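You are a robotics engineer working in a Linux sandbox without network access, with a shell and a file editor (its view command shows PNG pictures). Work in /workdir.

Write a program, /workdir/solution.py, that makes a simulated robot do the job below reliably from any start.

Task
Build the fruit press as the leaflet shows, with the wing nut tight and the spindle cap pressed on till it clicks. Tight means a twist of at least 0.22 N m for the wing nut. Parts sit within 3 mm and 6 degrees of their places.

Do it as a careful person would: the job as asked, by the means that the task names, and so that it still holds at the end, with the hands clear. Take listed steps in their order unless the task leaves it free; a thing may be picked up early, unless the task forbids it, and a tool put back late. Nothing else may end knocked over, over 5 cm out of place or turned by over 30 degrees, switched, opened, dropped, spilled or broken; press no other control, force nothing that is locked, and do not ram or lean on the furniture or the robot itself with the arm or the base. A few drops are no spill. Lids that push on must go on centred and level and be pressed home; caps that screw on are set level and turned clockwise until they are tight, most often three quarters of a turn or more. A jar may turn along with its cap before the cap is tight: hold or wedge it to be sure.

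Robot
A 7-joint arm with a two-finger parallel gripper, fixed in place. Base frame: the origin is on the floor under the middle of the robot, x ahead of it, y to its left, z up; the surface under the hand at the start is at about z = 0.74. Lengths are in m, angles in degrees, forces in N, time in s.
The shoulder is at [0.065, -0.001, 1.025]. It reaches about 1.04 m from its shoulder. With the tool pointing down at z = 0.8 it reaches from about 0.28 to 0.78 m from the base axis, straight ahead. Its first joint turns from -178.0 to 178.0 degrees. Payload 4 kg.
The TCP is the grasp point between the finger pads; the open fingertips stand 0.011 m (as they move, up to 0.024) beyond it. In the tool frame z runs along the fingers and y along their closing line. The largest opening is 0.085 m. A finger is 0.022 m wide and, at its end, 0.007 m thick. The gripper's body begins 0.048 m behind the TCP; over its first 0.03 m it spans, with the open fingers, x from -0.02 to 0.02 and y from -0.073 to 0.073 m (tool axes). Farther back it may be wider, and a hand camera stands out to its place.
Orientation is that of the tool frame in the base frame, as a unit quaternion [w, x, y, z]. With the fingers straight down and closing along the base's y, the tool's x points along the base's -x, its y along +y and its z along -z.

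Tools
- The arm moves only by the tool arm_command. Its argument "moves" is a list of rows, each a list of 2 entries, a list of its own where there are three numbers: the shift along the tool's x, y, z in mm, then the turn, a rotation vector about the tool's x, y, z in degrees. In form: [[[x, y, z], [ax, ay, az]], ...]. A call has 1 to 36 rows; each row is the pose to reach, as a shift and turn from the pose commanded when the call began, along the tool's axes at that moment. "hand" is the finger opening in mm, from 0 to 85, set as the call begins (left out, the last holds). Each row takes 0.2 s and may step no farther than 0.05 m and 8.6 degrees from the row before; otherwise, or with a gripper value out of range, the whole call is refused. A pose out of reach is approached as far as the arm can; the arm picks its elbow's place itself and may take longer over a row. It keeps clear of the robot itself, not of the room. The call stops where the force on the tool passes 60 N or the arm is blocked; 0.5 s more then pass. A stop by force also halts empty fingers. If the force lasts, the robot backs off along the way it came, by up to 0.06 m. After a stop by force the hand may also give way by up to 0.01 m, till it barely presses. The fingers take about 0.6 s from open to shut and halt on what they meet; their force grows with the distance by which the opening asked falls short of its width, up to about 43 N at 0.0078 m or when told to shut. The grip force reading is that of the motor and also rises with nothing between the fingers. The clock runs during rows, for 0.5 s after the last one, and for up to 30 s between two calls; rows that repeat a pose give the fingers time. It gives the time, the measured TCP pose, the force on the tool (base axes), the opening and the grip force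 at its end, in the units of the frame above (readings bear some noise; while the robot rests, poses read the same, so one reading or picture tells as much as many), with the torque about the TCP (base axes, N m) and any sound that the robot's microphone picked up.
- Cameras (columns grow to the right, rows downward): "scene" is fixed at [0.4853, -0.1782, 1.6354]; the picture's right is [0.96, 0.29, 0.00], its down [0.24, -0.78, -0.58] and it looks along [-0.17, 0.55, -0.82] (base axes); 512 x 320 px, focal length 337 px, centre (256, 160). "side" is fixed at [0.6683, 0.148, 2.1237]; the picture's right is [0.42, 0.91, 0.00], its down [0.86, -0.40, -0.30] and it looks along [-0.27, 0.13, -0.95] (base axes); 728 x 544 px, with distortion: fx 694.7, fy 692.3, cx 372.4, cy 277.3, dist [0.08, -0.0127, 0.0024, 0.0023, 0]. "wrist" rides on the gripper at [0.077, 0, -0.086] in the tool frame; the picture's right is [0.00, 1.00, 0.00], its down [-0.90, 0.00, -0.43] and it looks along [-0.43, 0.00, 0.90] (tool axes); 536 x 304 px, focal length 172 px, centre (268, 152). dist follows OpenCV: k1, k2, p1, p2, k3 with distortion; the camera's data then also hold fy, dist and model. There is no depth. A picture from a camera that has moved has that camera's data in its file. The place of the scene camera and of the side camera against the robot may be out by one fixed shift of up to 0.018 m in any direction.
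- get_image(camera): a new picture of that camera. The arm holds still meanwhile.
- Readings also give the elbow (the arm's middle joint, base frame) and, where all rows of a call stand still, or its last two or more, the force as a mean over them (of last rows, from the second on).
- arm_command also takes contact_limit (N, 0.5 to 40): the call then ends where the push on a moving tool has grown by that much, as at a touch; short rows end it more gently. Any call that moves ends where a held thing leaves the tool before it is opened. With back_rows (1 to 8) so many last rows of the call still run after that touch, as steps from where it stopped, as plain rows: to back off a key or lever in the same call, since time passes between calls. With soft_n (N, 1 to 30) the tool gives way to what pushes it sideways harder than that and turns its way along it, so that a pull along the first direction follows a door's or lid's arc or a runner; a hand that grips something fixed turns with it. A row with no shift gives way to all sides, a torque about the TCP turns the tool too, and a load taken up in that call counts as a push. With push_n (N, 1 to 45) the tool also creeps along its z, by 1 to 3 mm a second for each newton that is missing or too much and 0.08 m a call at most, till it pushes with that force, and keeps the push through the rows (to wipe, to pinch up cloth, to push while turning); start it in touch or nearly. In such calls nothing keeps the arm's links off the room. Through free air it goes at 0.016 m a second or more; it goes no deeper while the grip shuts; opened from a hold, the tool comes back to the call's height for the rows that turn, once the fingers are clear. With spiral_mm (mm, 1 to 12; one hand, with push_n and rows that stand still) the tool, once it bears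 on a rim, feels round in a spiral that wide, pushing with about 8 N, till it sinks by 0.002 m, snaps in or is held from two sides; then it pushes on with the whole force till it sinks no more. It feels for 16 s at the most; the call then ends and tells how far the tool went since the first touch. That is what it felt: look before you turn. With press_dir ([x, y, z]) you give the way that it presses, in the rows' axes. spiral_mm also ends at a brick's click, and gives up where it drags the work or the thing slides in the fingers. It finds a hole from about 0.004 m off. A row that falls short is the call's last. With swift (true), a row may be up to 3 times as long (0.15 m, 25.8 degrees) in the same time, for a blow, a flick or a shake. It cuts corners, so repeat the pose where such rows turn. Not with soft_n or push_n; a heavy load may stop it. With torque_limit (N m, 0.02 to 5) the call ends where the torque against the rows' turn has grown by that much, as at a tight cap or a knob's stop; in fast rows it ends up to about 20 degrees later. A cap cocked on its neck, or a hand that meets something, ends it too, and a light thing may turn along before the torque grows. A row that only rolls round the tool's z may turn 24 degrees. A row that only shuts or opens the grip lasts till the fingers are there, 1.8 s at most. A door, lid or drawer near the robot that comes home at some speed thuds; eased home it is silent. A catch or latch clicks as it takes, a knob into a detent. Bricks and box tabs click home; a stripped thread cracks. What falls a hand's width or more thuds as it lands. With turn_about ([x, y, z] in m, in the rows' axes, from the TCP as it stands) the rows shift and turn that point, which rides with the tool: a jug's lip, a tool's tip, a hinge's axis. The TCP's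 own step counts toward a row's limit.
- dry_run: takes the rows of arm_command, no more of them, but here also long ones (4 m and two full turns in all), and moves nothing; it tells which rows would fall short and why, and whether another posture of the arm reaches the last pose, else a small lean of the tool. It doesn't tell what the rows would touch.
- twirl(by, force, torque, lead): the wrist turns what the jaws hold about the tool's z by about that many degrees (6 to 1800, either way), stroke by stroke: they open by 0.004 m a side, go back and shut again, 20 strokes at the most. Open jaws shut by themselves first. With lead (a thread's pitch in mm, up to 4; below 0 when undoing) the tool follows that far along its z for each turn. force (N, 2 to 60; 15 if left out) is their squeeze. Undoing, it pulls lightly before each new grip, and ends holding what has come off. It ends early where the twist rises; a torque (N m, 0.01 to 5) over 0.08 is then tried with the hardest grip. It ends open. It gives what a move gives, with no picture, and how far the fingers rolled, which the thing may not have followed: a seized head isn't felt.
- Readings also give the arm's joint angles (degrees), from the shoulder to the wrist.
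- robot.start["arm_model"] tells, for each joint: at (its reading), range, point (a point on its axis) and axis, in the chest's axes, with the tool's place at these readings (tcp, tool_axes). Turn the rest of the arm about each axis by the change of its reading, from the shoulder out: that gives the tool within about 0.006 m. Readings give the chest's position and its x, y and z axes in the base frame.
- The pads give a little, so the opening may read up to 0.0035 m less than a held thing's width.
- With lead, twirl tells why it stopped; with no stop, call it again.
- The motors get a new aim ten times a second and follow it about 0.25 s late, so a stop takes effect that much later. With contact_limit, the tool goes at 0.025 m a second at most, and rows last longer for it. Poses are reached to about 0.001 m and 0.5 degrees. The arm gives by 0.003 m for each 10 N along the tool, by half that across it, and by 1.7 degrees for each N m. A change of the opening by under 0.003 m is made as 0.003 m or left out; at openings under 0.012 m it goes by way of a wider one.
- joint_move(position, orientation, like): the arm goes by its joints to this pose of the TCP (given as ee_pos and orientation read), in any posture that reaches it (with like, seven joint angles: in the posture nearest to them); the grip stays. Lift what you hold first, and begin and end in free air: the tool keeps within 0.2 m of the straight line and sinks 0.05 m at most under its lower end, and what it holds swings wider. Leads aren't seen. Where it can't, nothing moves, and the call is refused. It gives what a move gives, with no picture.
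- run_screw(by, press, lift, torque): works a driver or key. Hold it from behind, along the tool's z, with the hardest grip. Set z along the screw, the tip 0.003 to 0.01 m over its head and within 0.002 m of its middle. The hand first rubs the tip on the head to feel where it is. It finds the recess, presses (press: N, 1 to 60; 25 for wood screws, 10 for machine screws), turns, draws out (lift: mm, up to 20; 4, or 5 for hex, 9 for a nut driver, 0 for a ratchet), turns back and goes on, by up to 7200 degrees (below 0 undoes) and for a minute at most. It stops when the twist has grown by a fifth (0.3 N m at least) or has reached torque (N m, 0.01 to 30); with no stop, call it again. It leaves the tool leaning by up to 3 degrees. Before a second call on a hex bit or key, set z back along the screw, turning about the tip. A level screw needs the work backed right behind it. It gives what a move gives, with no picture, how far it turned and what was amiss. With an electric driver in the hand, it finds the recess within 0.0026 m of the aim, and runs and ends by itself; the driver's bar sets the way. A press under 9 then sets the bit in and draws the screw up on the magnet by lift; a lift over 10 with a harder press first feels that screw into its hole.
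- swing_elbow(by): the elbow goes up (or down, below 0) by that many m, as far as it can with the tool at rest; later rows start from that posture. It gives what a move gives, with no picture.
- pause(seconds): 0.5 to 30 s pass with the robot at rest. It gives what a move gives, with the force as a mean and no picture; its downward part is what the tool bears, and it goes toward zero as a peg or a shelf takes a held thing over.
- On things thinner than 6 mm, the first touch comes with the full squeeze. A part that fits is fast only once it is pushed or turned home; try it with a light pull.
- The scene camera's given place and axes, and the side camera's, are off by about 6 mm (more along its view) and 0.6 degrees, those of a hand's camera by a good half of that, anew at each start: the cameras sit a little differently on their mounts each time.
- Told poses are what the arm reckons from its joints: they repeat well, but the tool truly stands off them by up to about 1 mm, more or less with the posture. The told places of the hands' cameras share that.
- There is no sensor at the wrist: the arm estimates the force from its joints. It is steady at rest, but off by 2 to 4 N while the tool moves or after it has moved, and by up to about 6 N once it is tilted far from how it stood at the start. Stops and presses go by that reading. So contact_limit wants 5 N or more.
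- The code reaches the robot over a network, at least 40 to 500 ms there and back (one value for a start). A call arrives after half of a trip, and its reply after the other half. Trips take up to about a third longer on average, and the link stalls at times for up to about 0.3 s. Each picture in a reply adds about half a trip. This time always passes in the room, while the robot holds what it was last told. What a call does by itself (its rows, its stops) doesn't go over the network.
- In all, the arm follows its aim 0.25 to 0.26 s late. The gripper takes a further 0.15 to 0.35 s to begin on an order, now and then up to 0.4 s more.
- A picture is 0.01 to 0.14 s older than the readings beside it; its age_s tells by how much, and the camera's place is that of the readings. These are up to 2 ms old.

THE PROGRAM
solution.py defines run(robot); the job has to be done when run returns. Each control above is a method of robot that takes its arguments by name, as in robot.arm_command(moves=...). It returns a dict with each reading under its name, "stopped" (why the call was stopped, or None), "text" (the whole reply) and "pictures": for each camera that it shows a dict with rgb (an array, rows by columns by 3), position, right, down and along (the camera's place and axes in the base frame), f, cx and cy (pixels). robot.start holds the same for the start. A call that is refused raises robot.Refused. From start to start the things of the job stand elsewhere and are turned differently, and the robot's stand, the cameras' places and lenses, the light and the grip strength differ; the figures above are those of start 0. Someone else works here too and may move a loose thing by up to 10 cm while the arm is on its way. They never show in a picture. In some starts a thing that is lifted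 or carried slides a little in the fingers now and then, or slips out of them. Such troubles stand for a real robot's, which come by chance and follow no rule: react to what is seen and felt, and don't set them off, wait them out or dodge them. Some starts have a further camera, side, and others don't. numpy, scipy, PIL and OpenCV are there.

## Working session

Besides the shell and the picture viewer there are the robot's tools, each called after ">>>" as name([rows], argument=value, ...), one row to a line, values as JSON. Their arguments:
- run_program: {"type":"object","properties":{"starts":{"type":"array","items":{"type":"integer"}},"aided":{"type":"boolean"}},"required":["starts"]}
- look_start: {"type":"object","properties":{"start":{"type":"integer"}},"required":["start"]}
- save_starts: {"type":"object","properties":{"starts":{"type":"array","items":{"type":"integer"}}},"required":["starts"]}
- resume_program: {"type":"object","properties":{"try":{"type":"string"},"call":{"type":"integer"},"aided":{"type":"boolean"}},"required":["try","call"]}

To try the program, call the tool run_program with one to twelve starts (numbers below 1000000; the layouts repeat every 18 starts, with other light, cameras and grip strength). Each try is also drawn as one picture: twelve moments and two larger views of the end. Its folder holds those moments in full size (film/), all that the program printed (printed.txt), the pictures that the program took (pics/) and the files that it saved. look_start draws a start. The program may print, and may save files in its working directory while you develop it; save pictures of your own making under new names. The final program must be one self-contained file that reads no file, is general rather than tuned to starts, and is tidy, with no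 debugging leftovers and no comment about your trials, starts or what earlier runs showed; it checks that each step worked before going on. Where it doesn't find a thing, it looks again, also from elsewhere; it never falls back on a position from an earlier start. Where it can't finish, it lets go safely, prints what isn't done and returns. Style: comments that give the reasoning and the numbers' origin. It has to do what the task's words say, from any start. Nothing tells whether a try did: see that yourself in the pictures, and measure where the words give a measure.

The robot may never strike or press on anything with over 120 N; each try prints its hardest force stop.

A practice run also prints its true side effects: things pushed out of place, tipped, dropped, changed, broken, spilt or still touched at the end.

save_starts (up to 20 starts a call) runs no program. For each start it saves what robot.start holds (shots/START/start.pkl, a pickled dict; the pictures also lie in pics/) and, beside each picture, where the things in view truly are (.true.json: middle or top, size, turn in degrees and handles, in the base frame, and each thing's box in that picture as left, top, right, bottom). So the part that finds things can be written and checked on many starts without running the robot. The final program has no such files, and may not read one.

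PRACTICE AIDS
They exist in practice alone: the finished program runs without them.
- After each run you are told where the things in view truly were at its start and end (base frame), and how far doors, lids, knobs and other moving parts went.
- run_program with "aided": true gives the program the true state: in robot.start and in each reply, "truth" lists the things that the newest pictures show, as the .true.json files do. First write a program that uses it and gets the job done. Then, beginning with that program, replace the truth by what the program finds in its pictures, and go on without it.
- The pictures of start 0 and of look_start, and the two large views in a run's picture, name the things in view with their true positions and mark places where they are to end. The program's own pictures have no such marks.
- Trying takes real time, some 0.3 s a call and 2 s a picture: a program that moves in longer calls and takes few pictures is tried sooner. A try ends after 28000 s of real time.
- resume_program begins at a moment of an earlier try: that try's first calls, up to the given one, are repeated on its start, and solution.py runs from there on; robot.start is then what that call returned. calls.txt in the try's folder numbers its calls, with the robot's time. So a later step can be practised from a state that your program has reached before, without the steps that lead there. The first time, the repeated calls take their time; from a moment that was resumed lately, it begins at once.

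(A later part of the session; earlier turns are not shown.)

View /workdir/v/a.png

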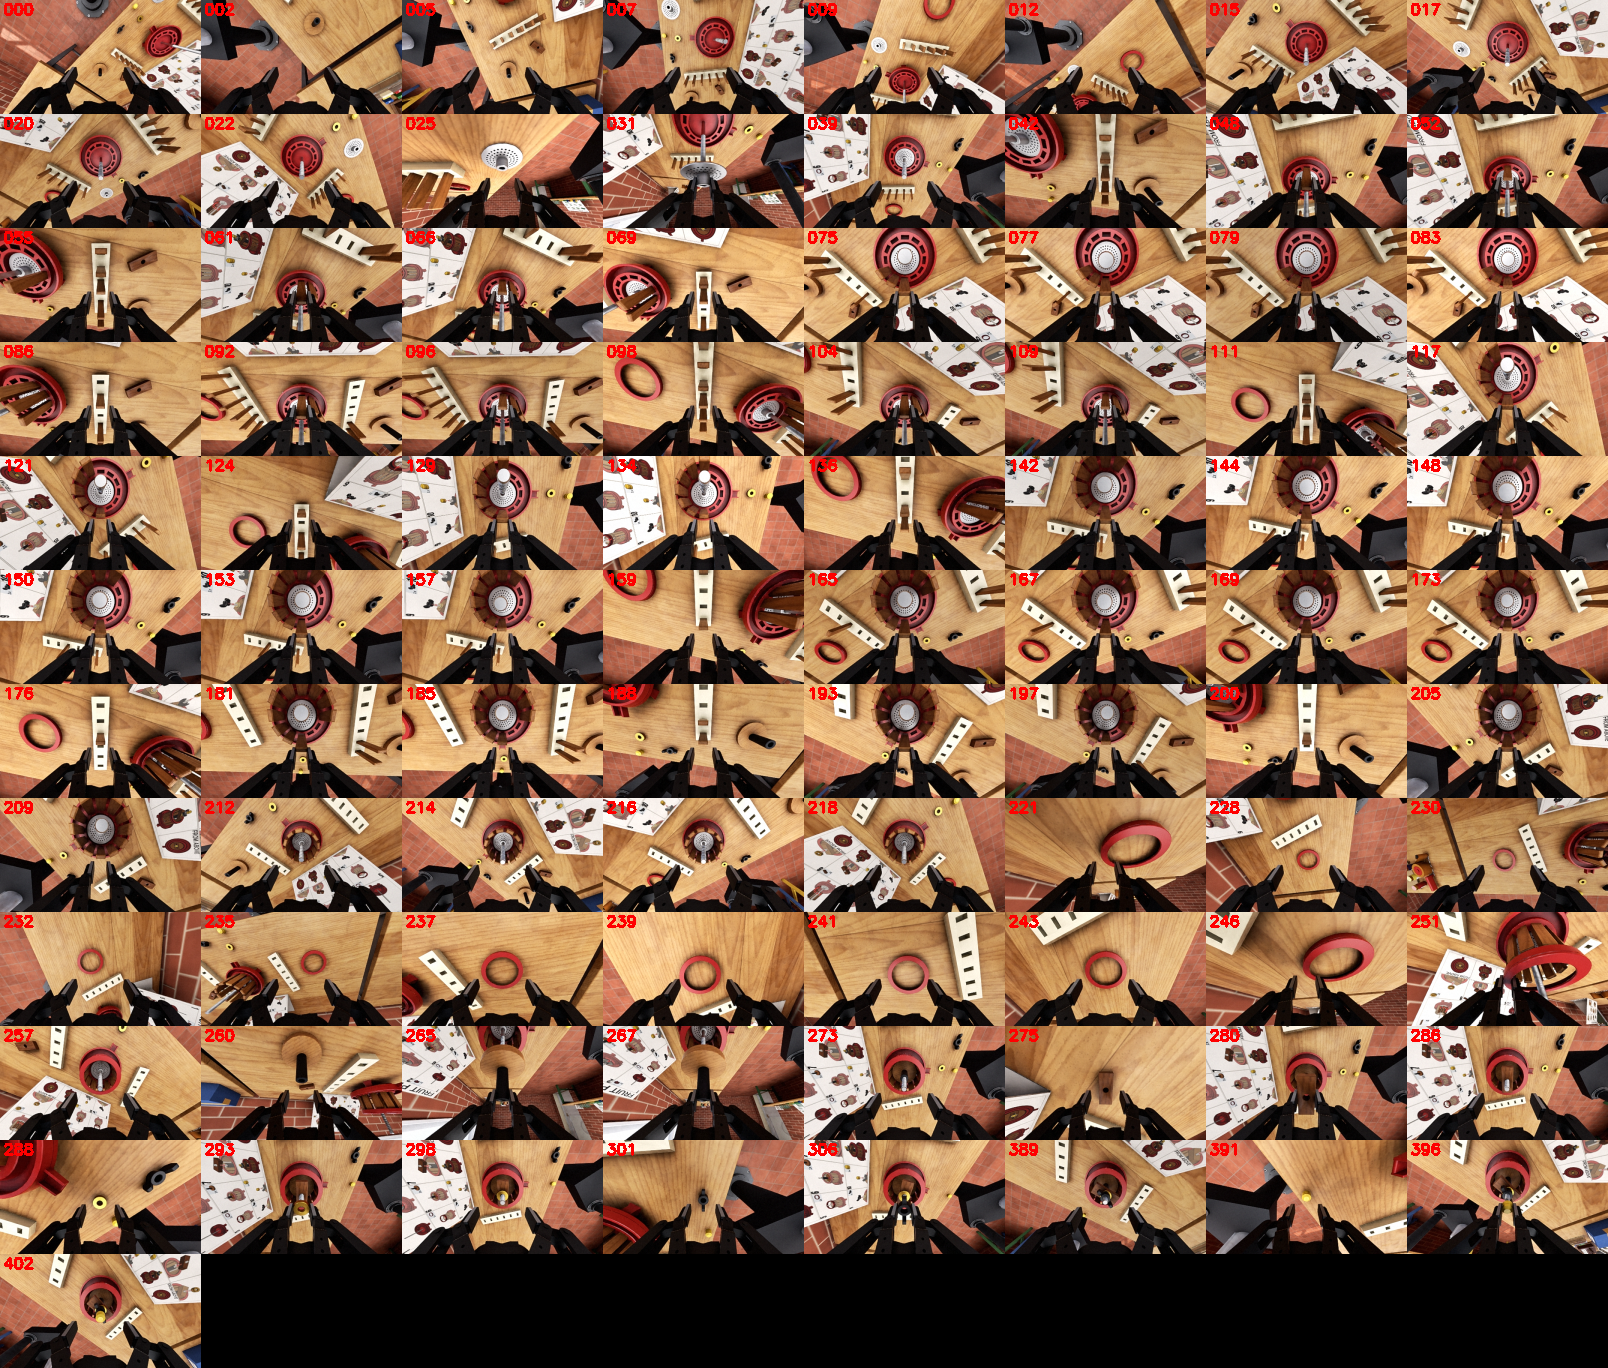

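View /workdir/v/b.png

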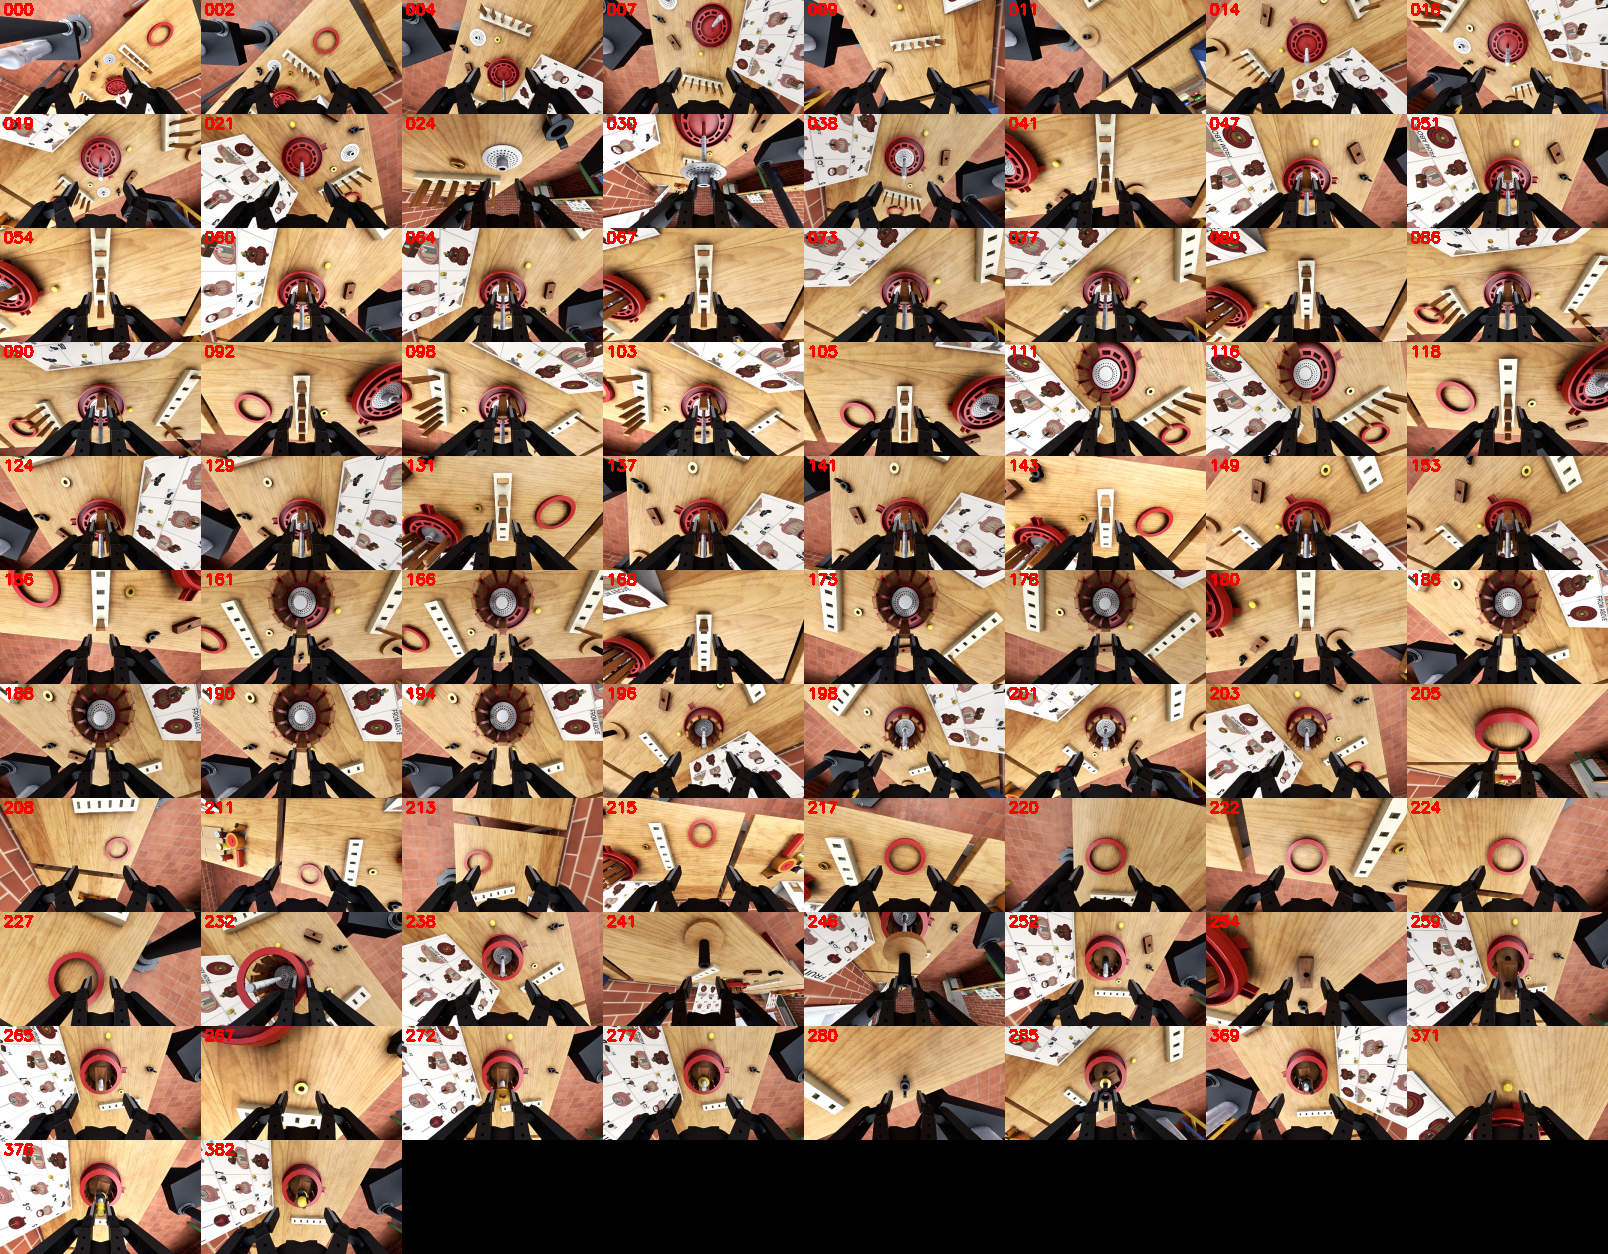

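View /workdir/v/c.png

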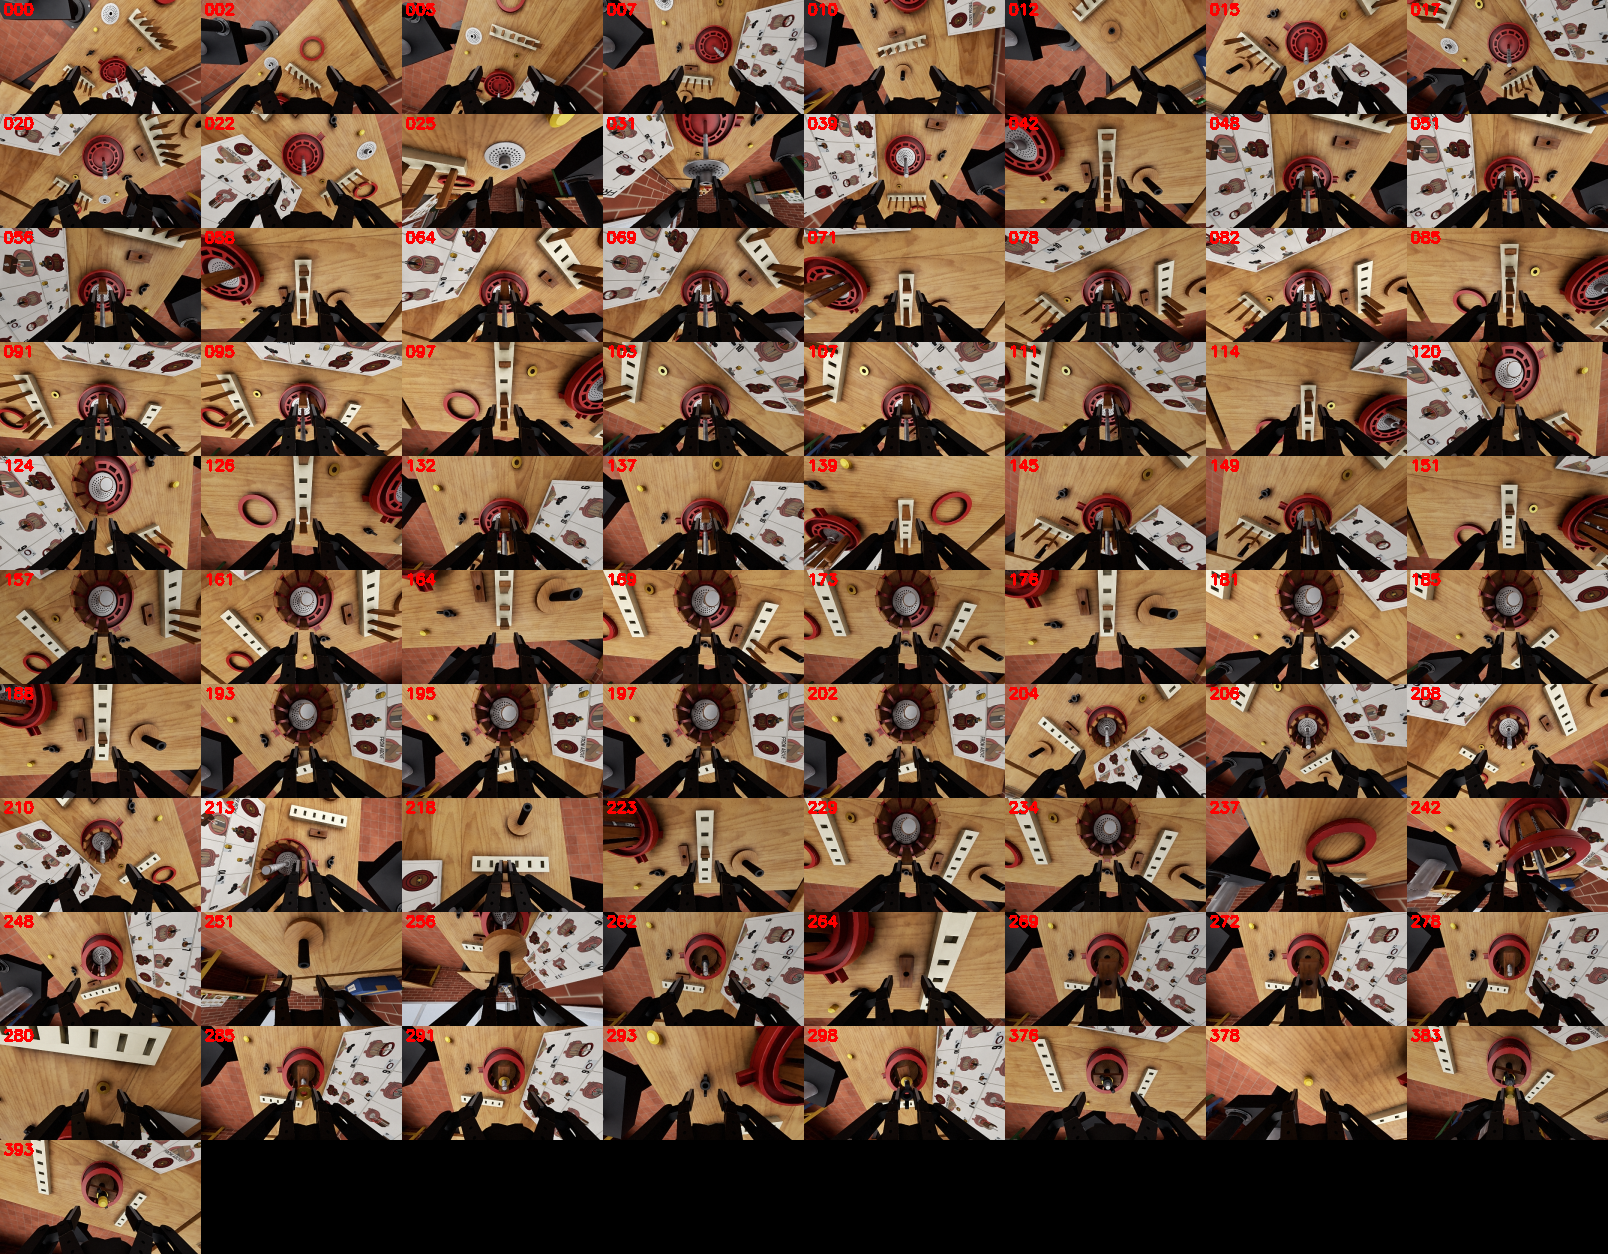

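View /workdir/v/d.png

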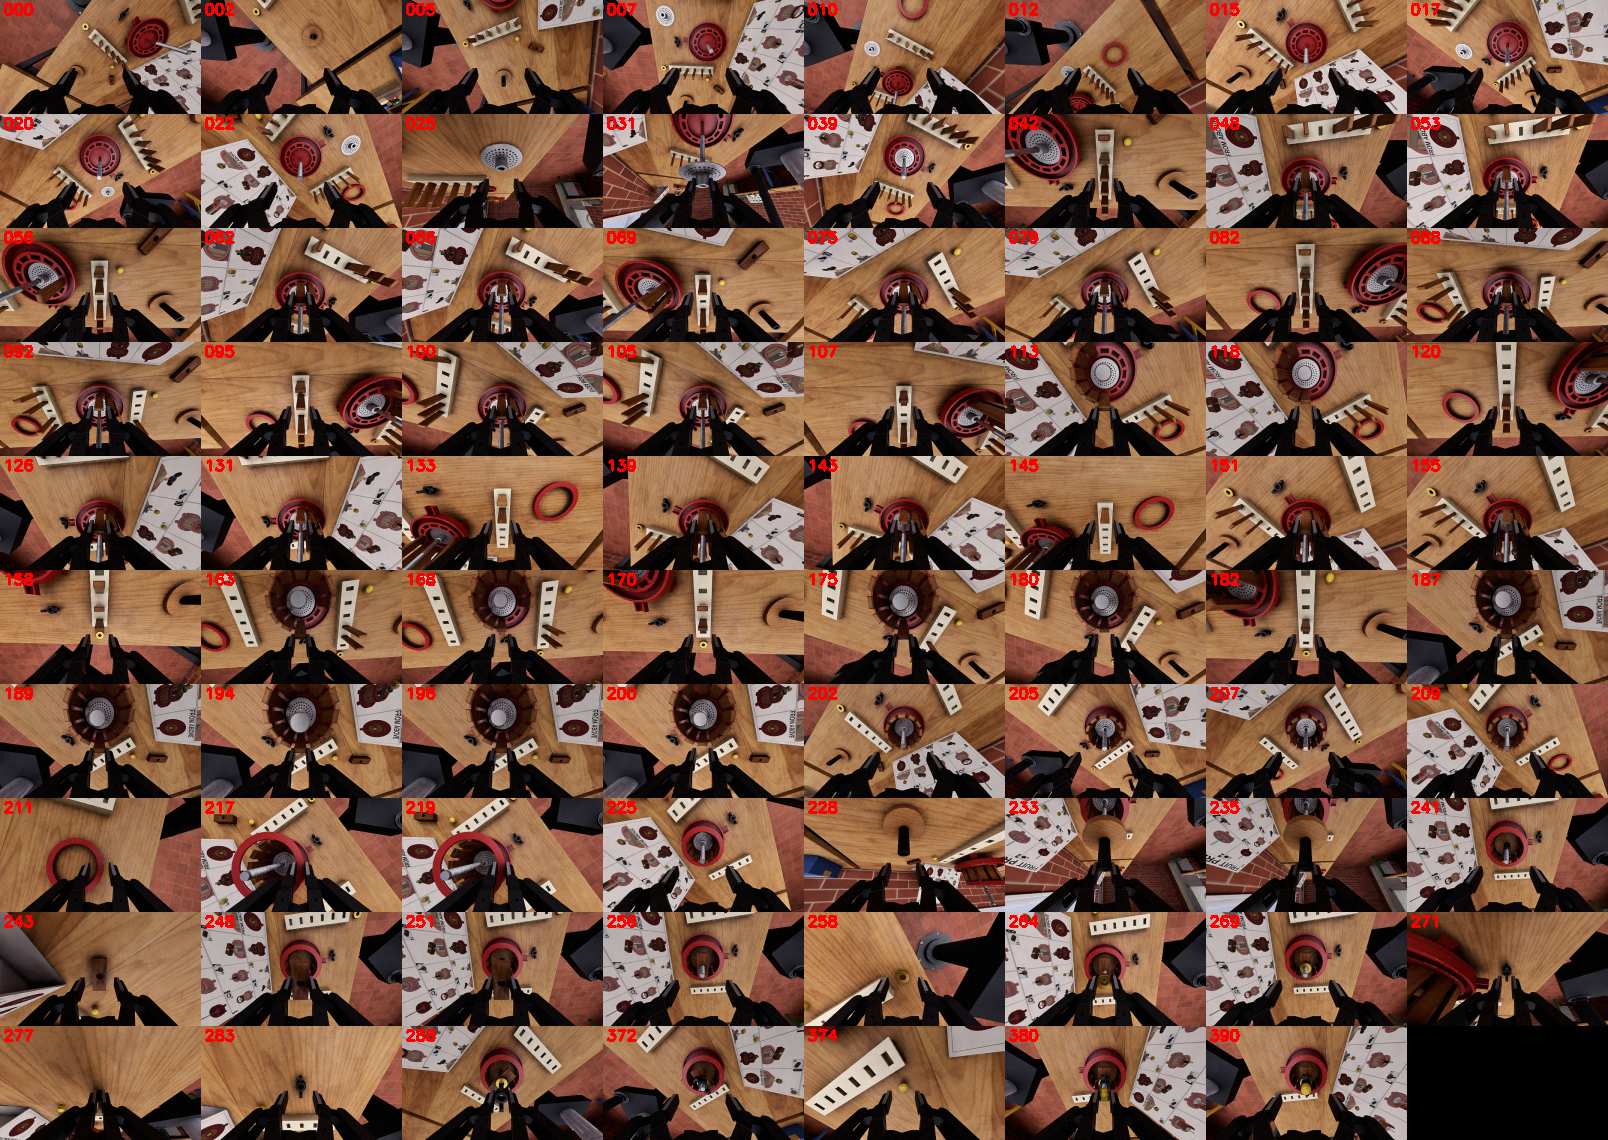

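View /workdir/v/e.png

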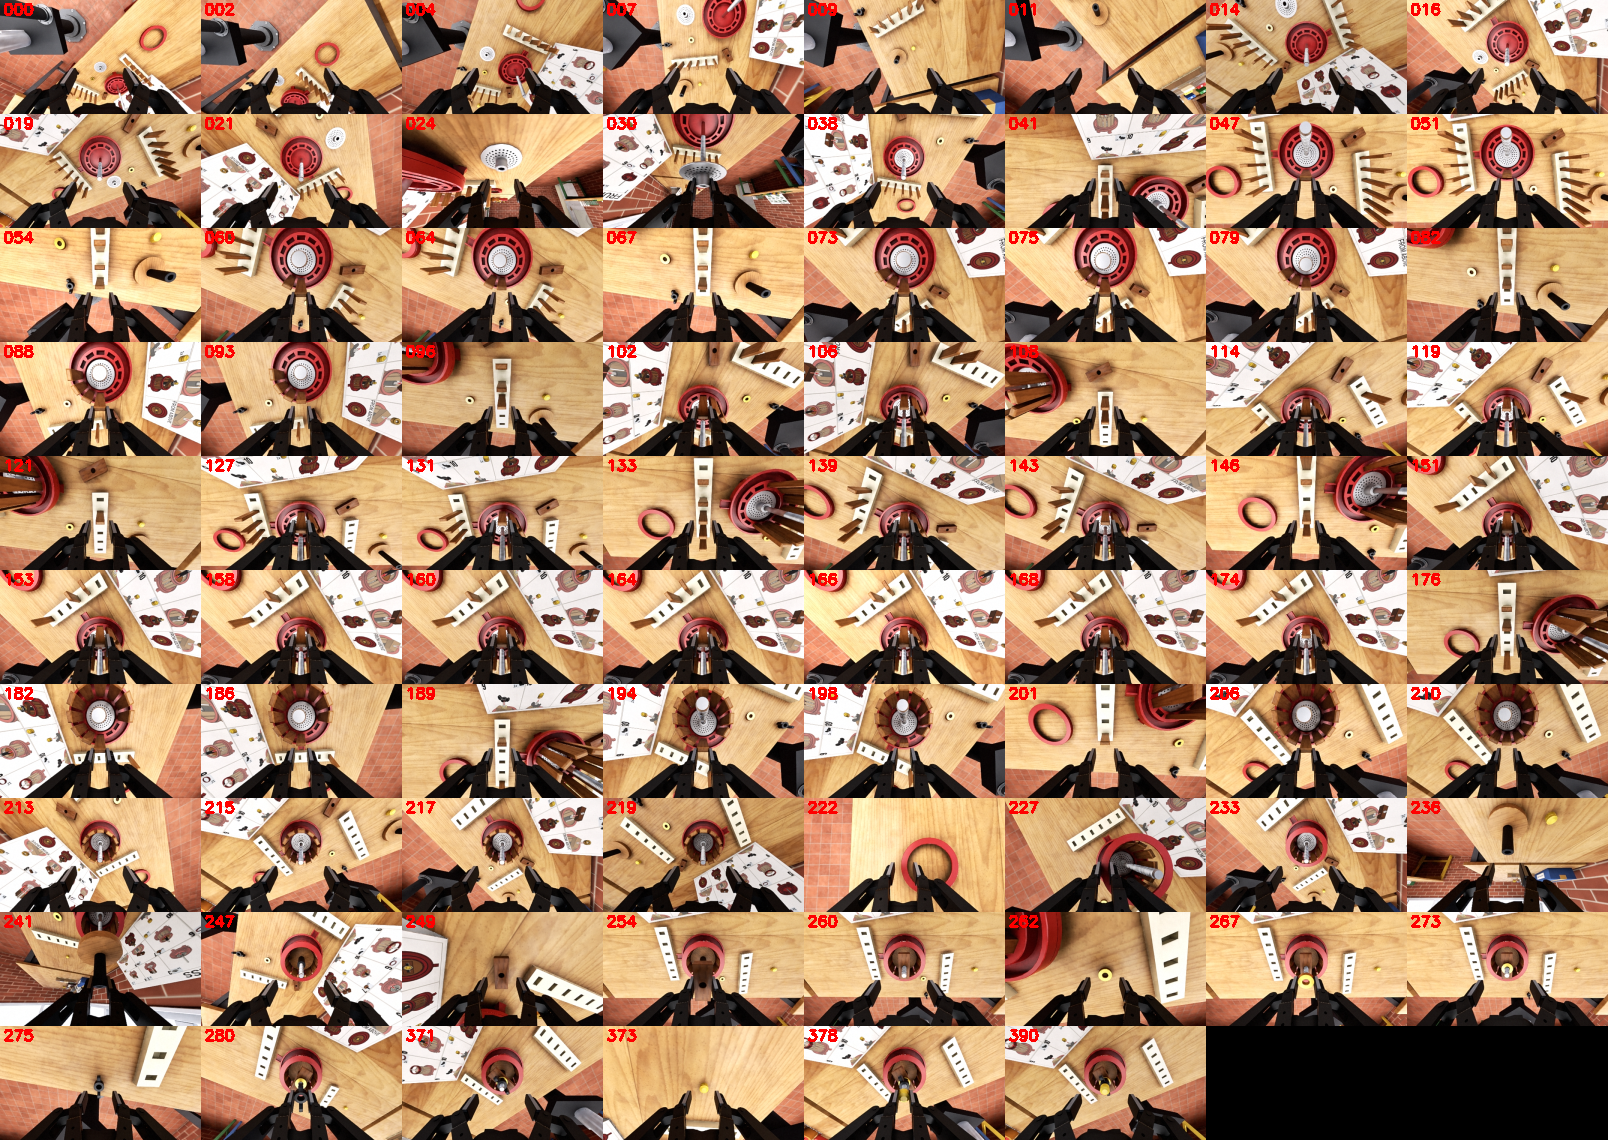

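View /workdir/v/f.png

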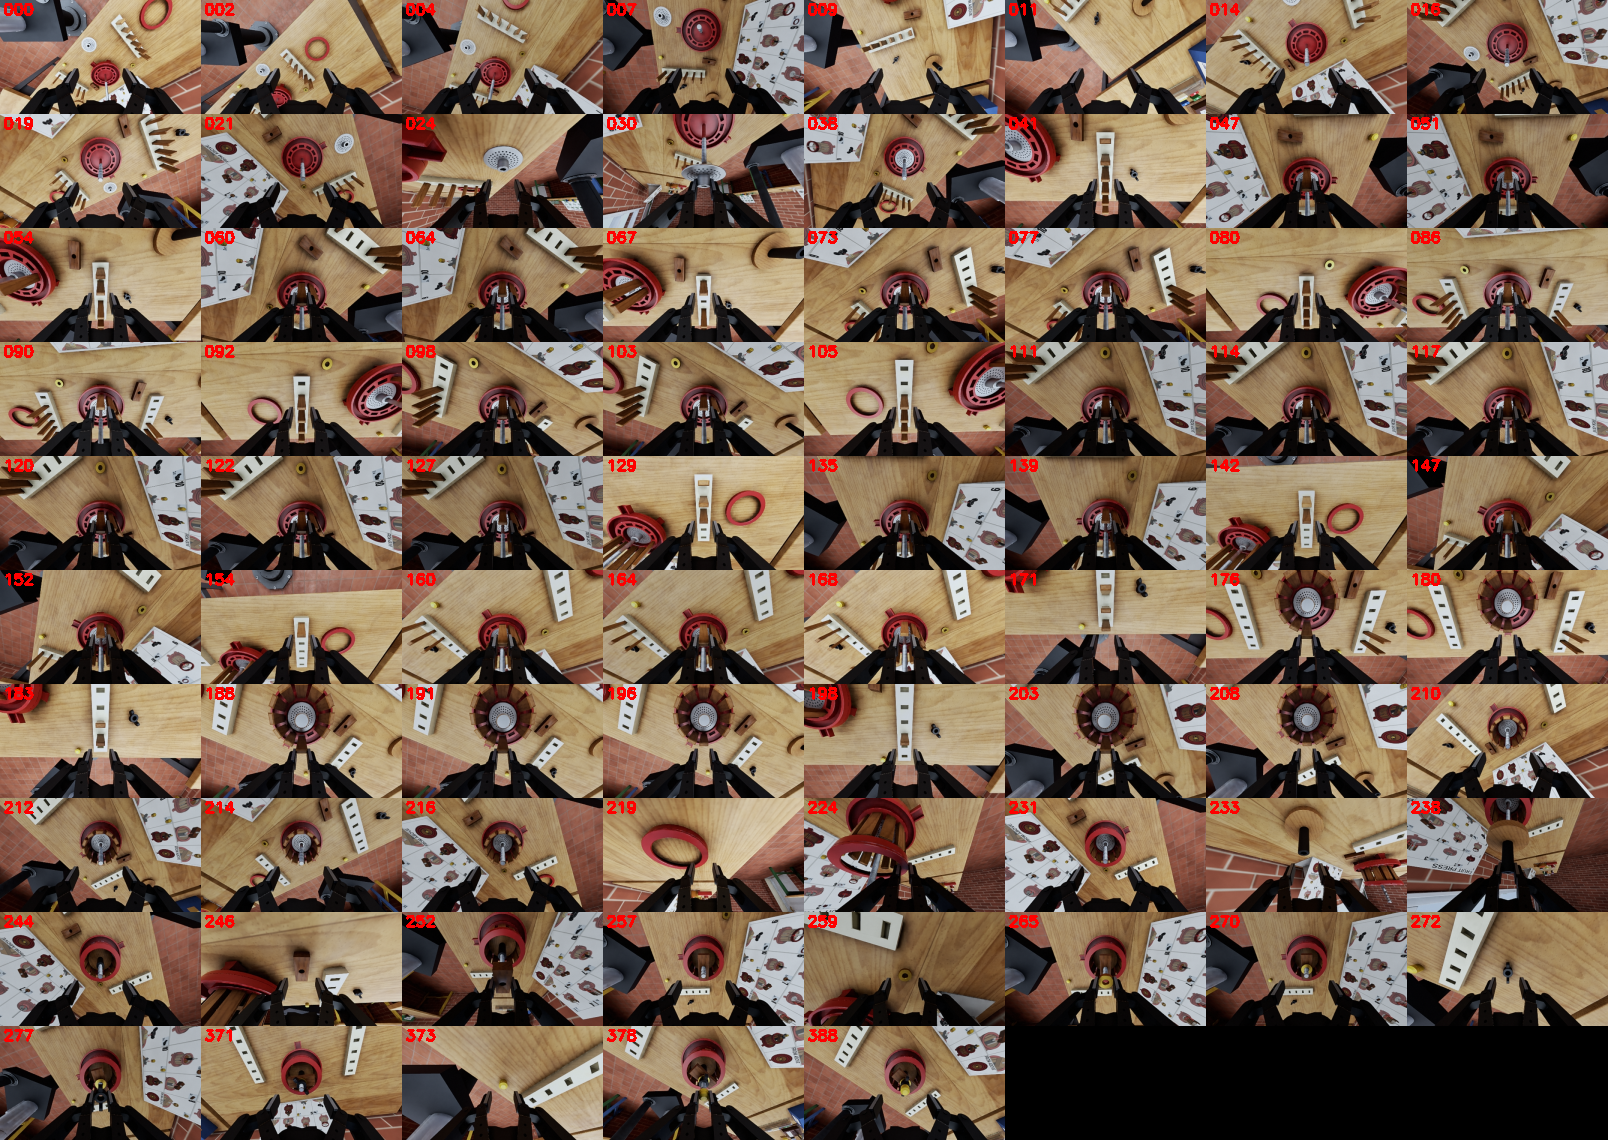

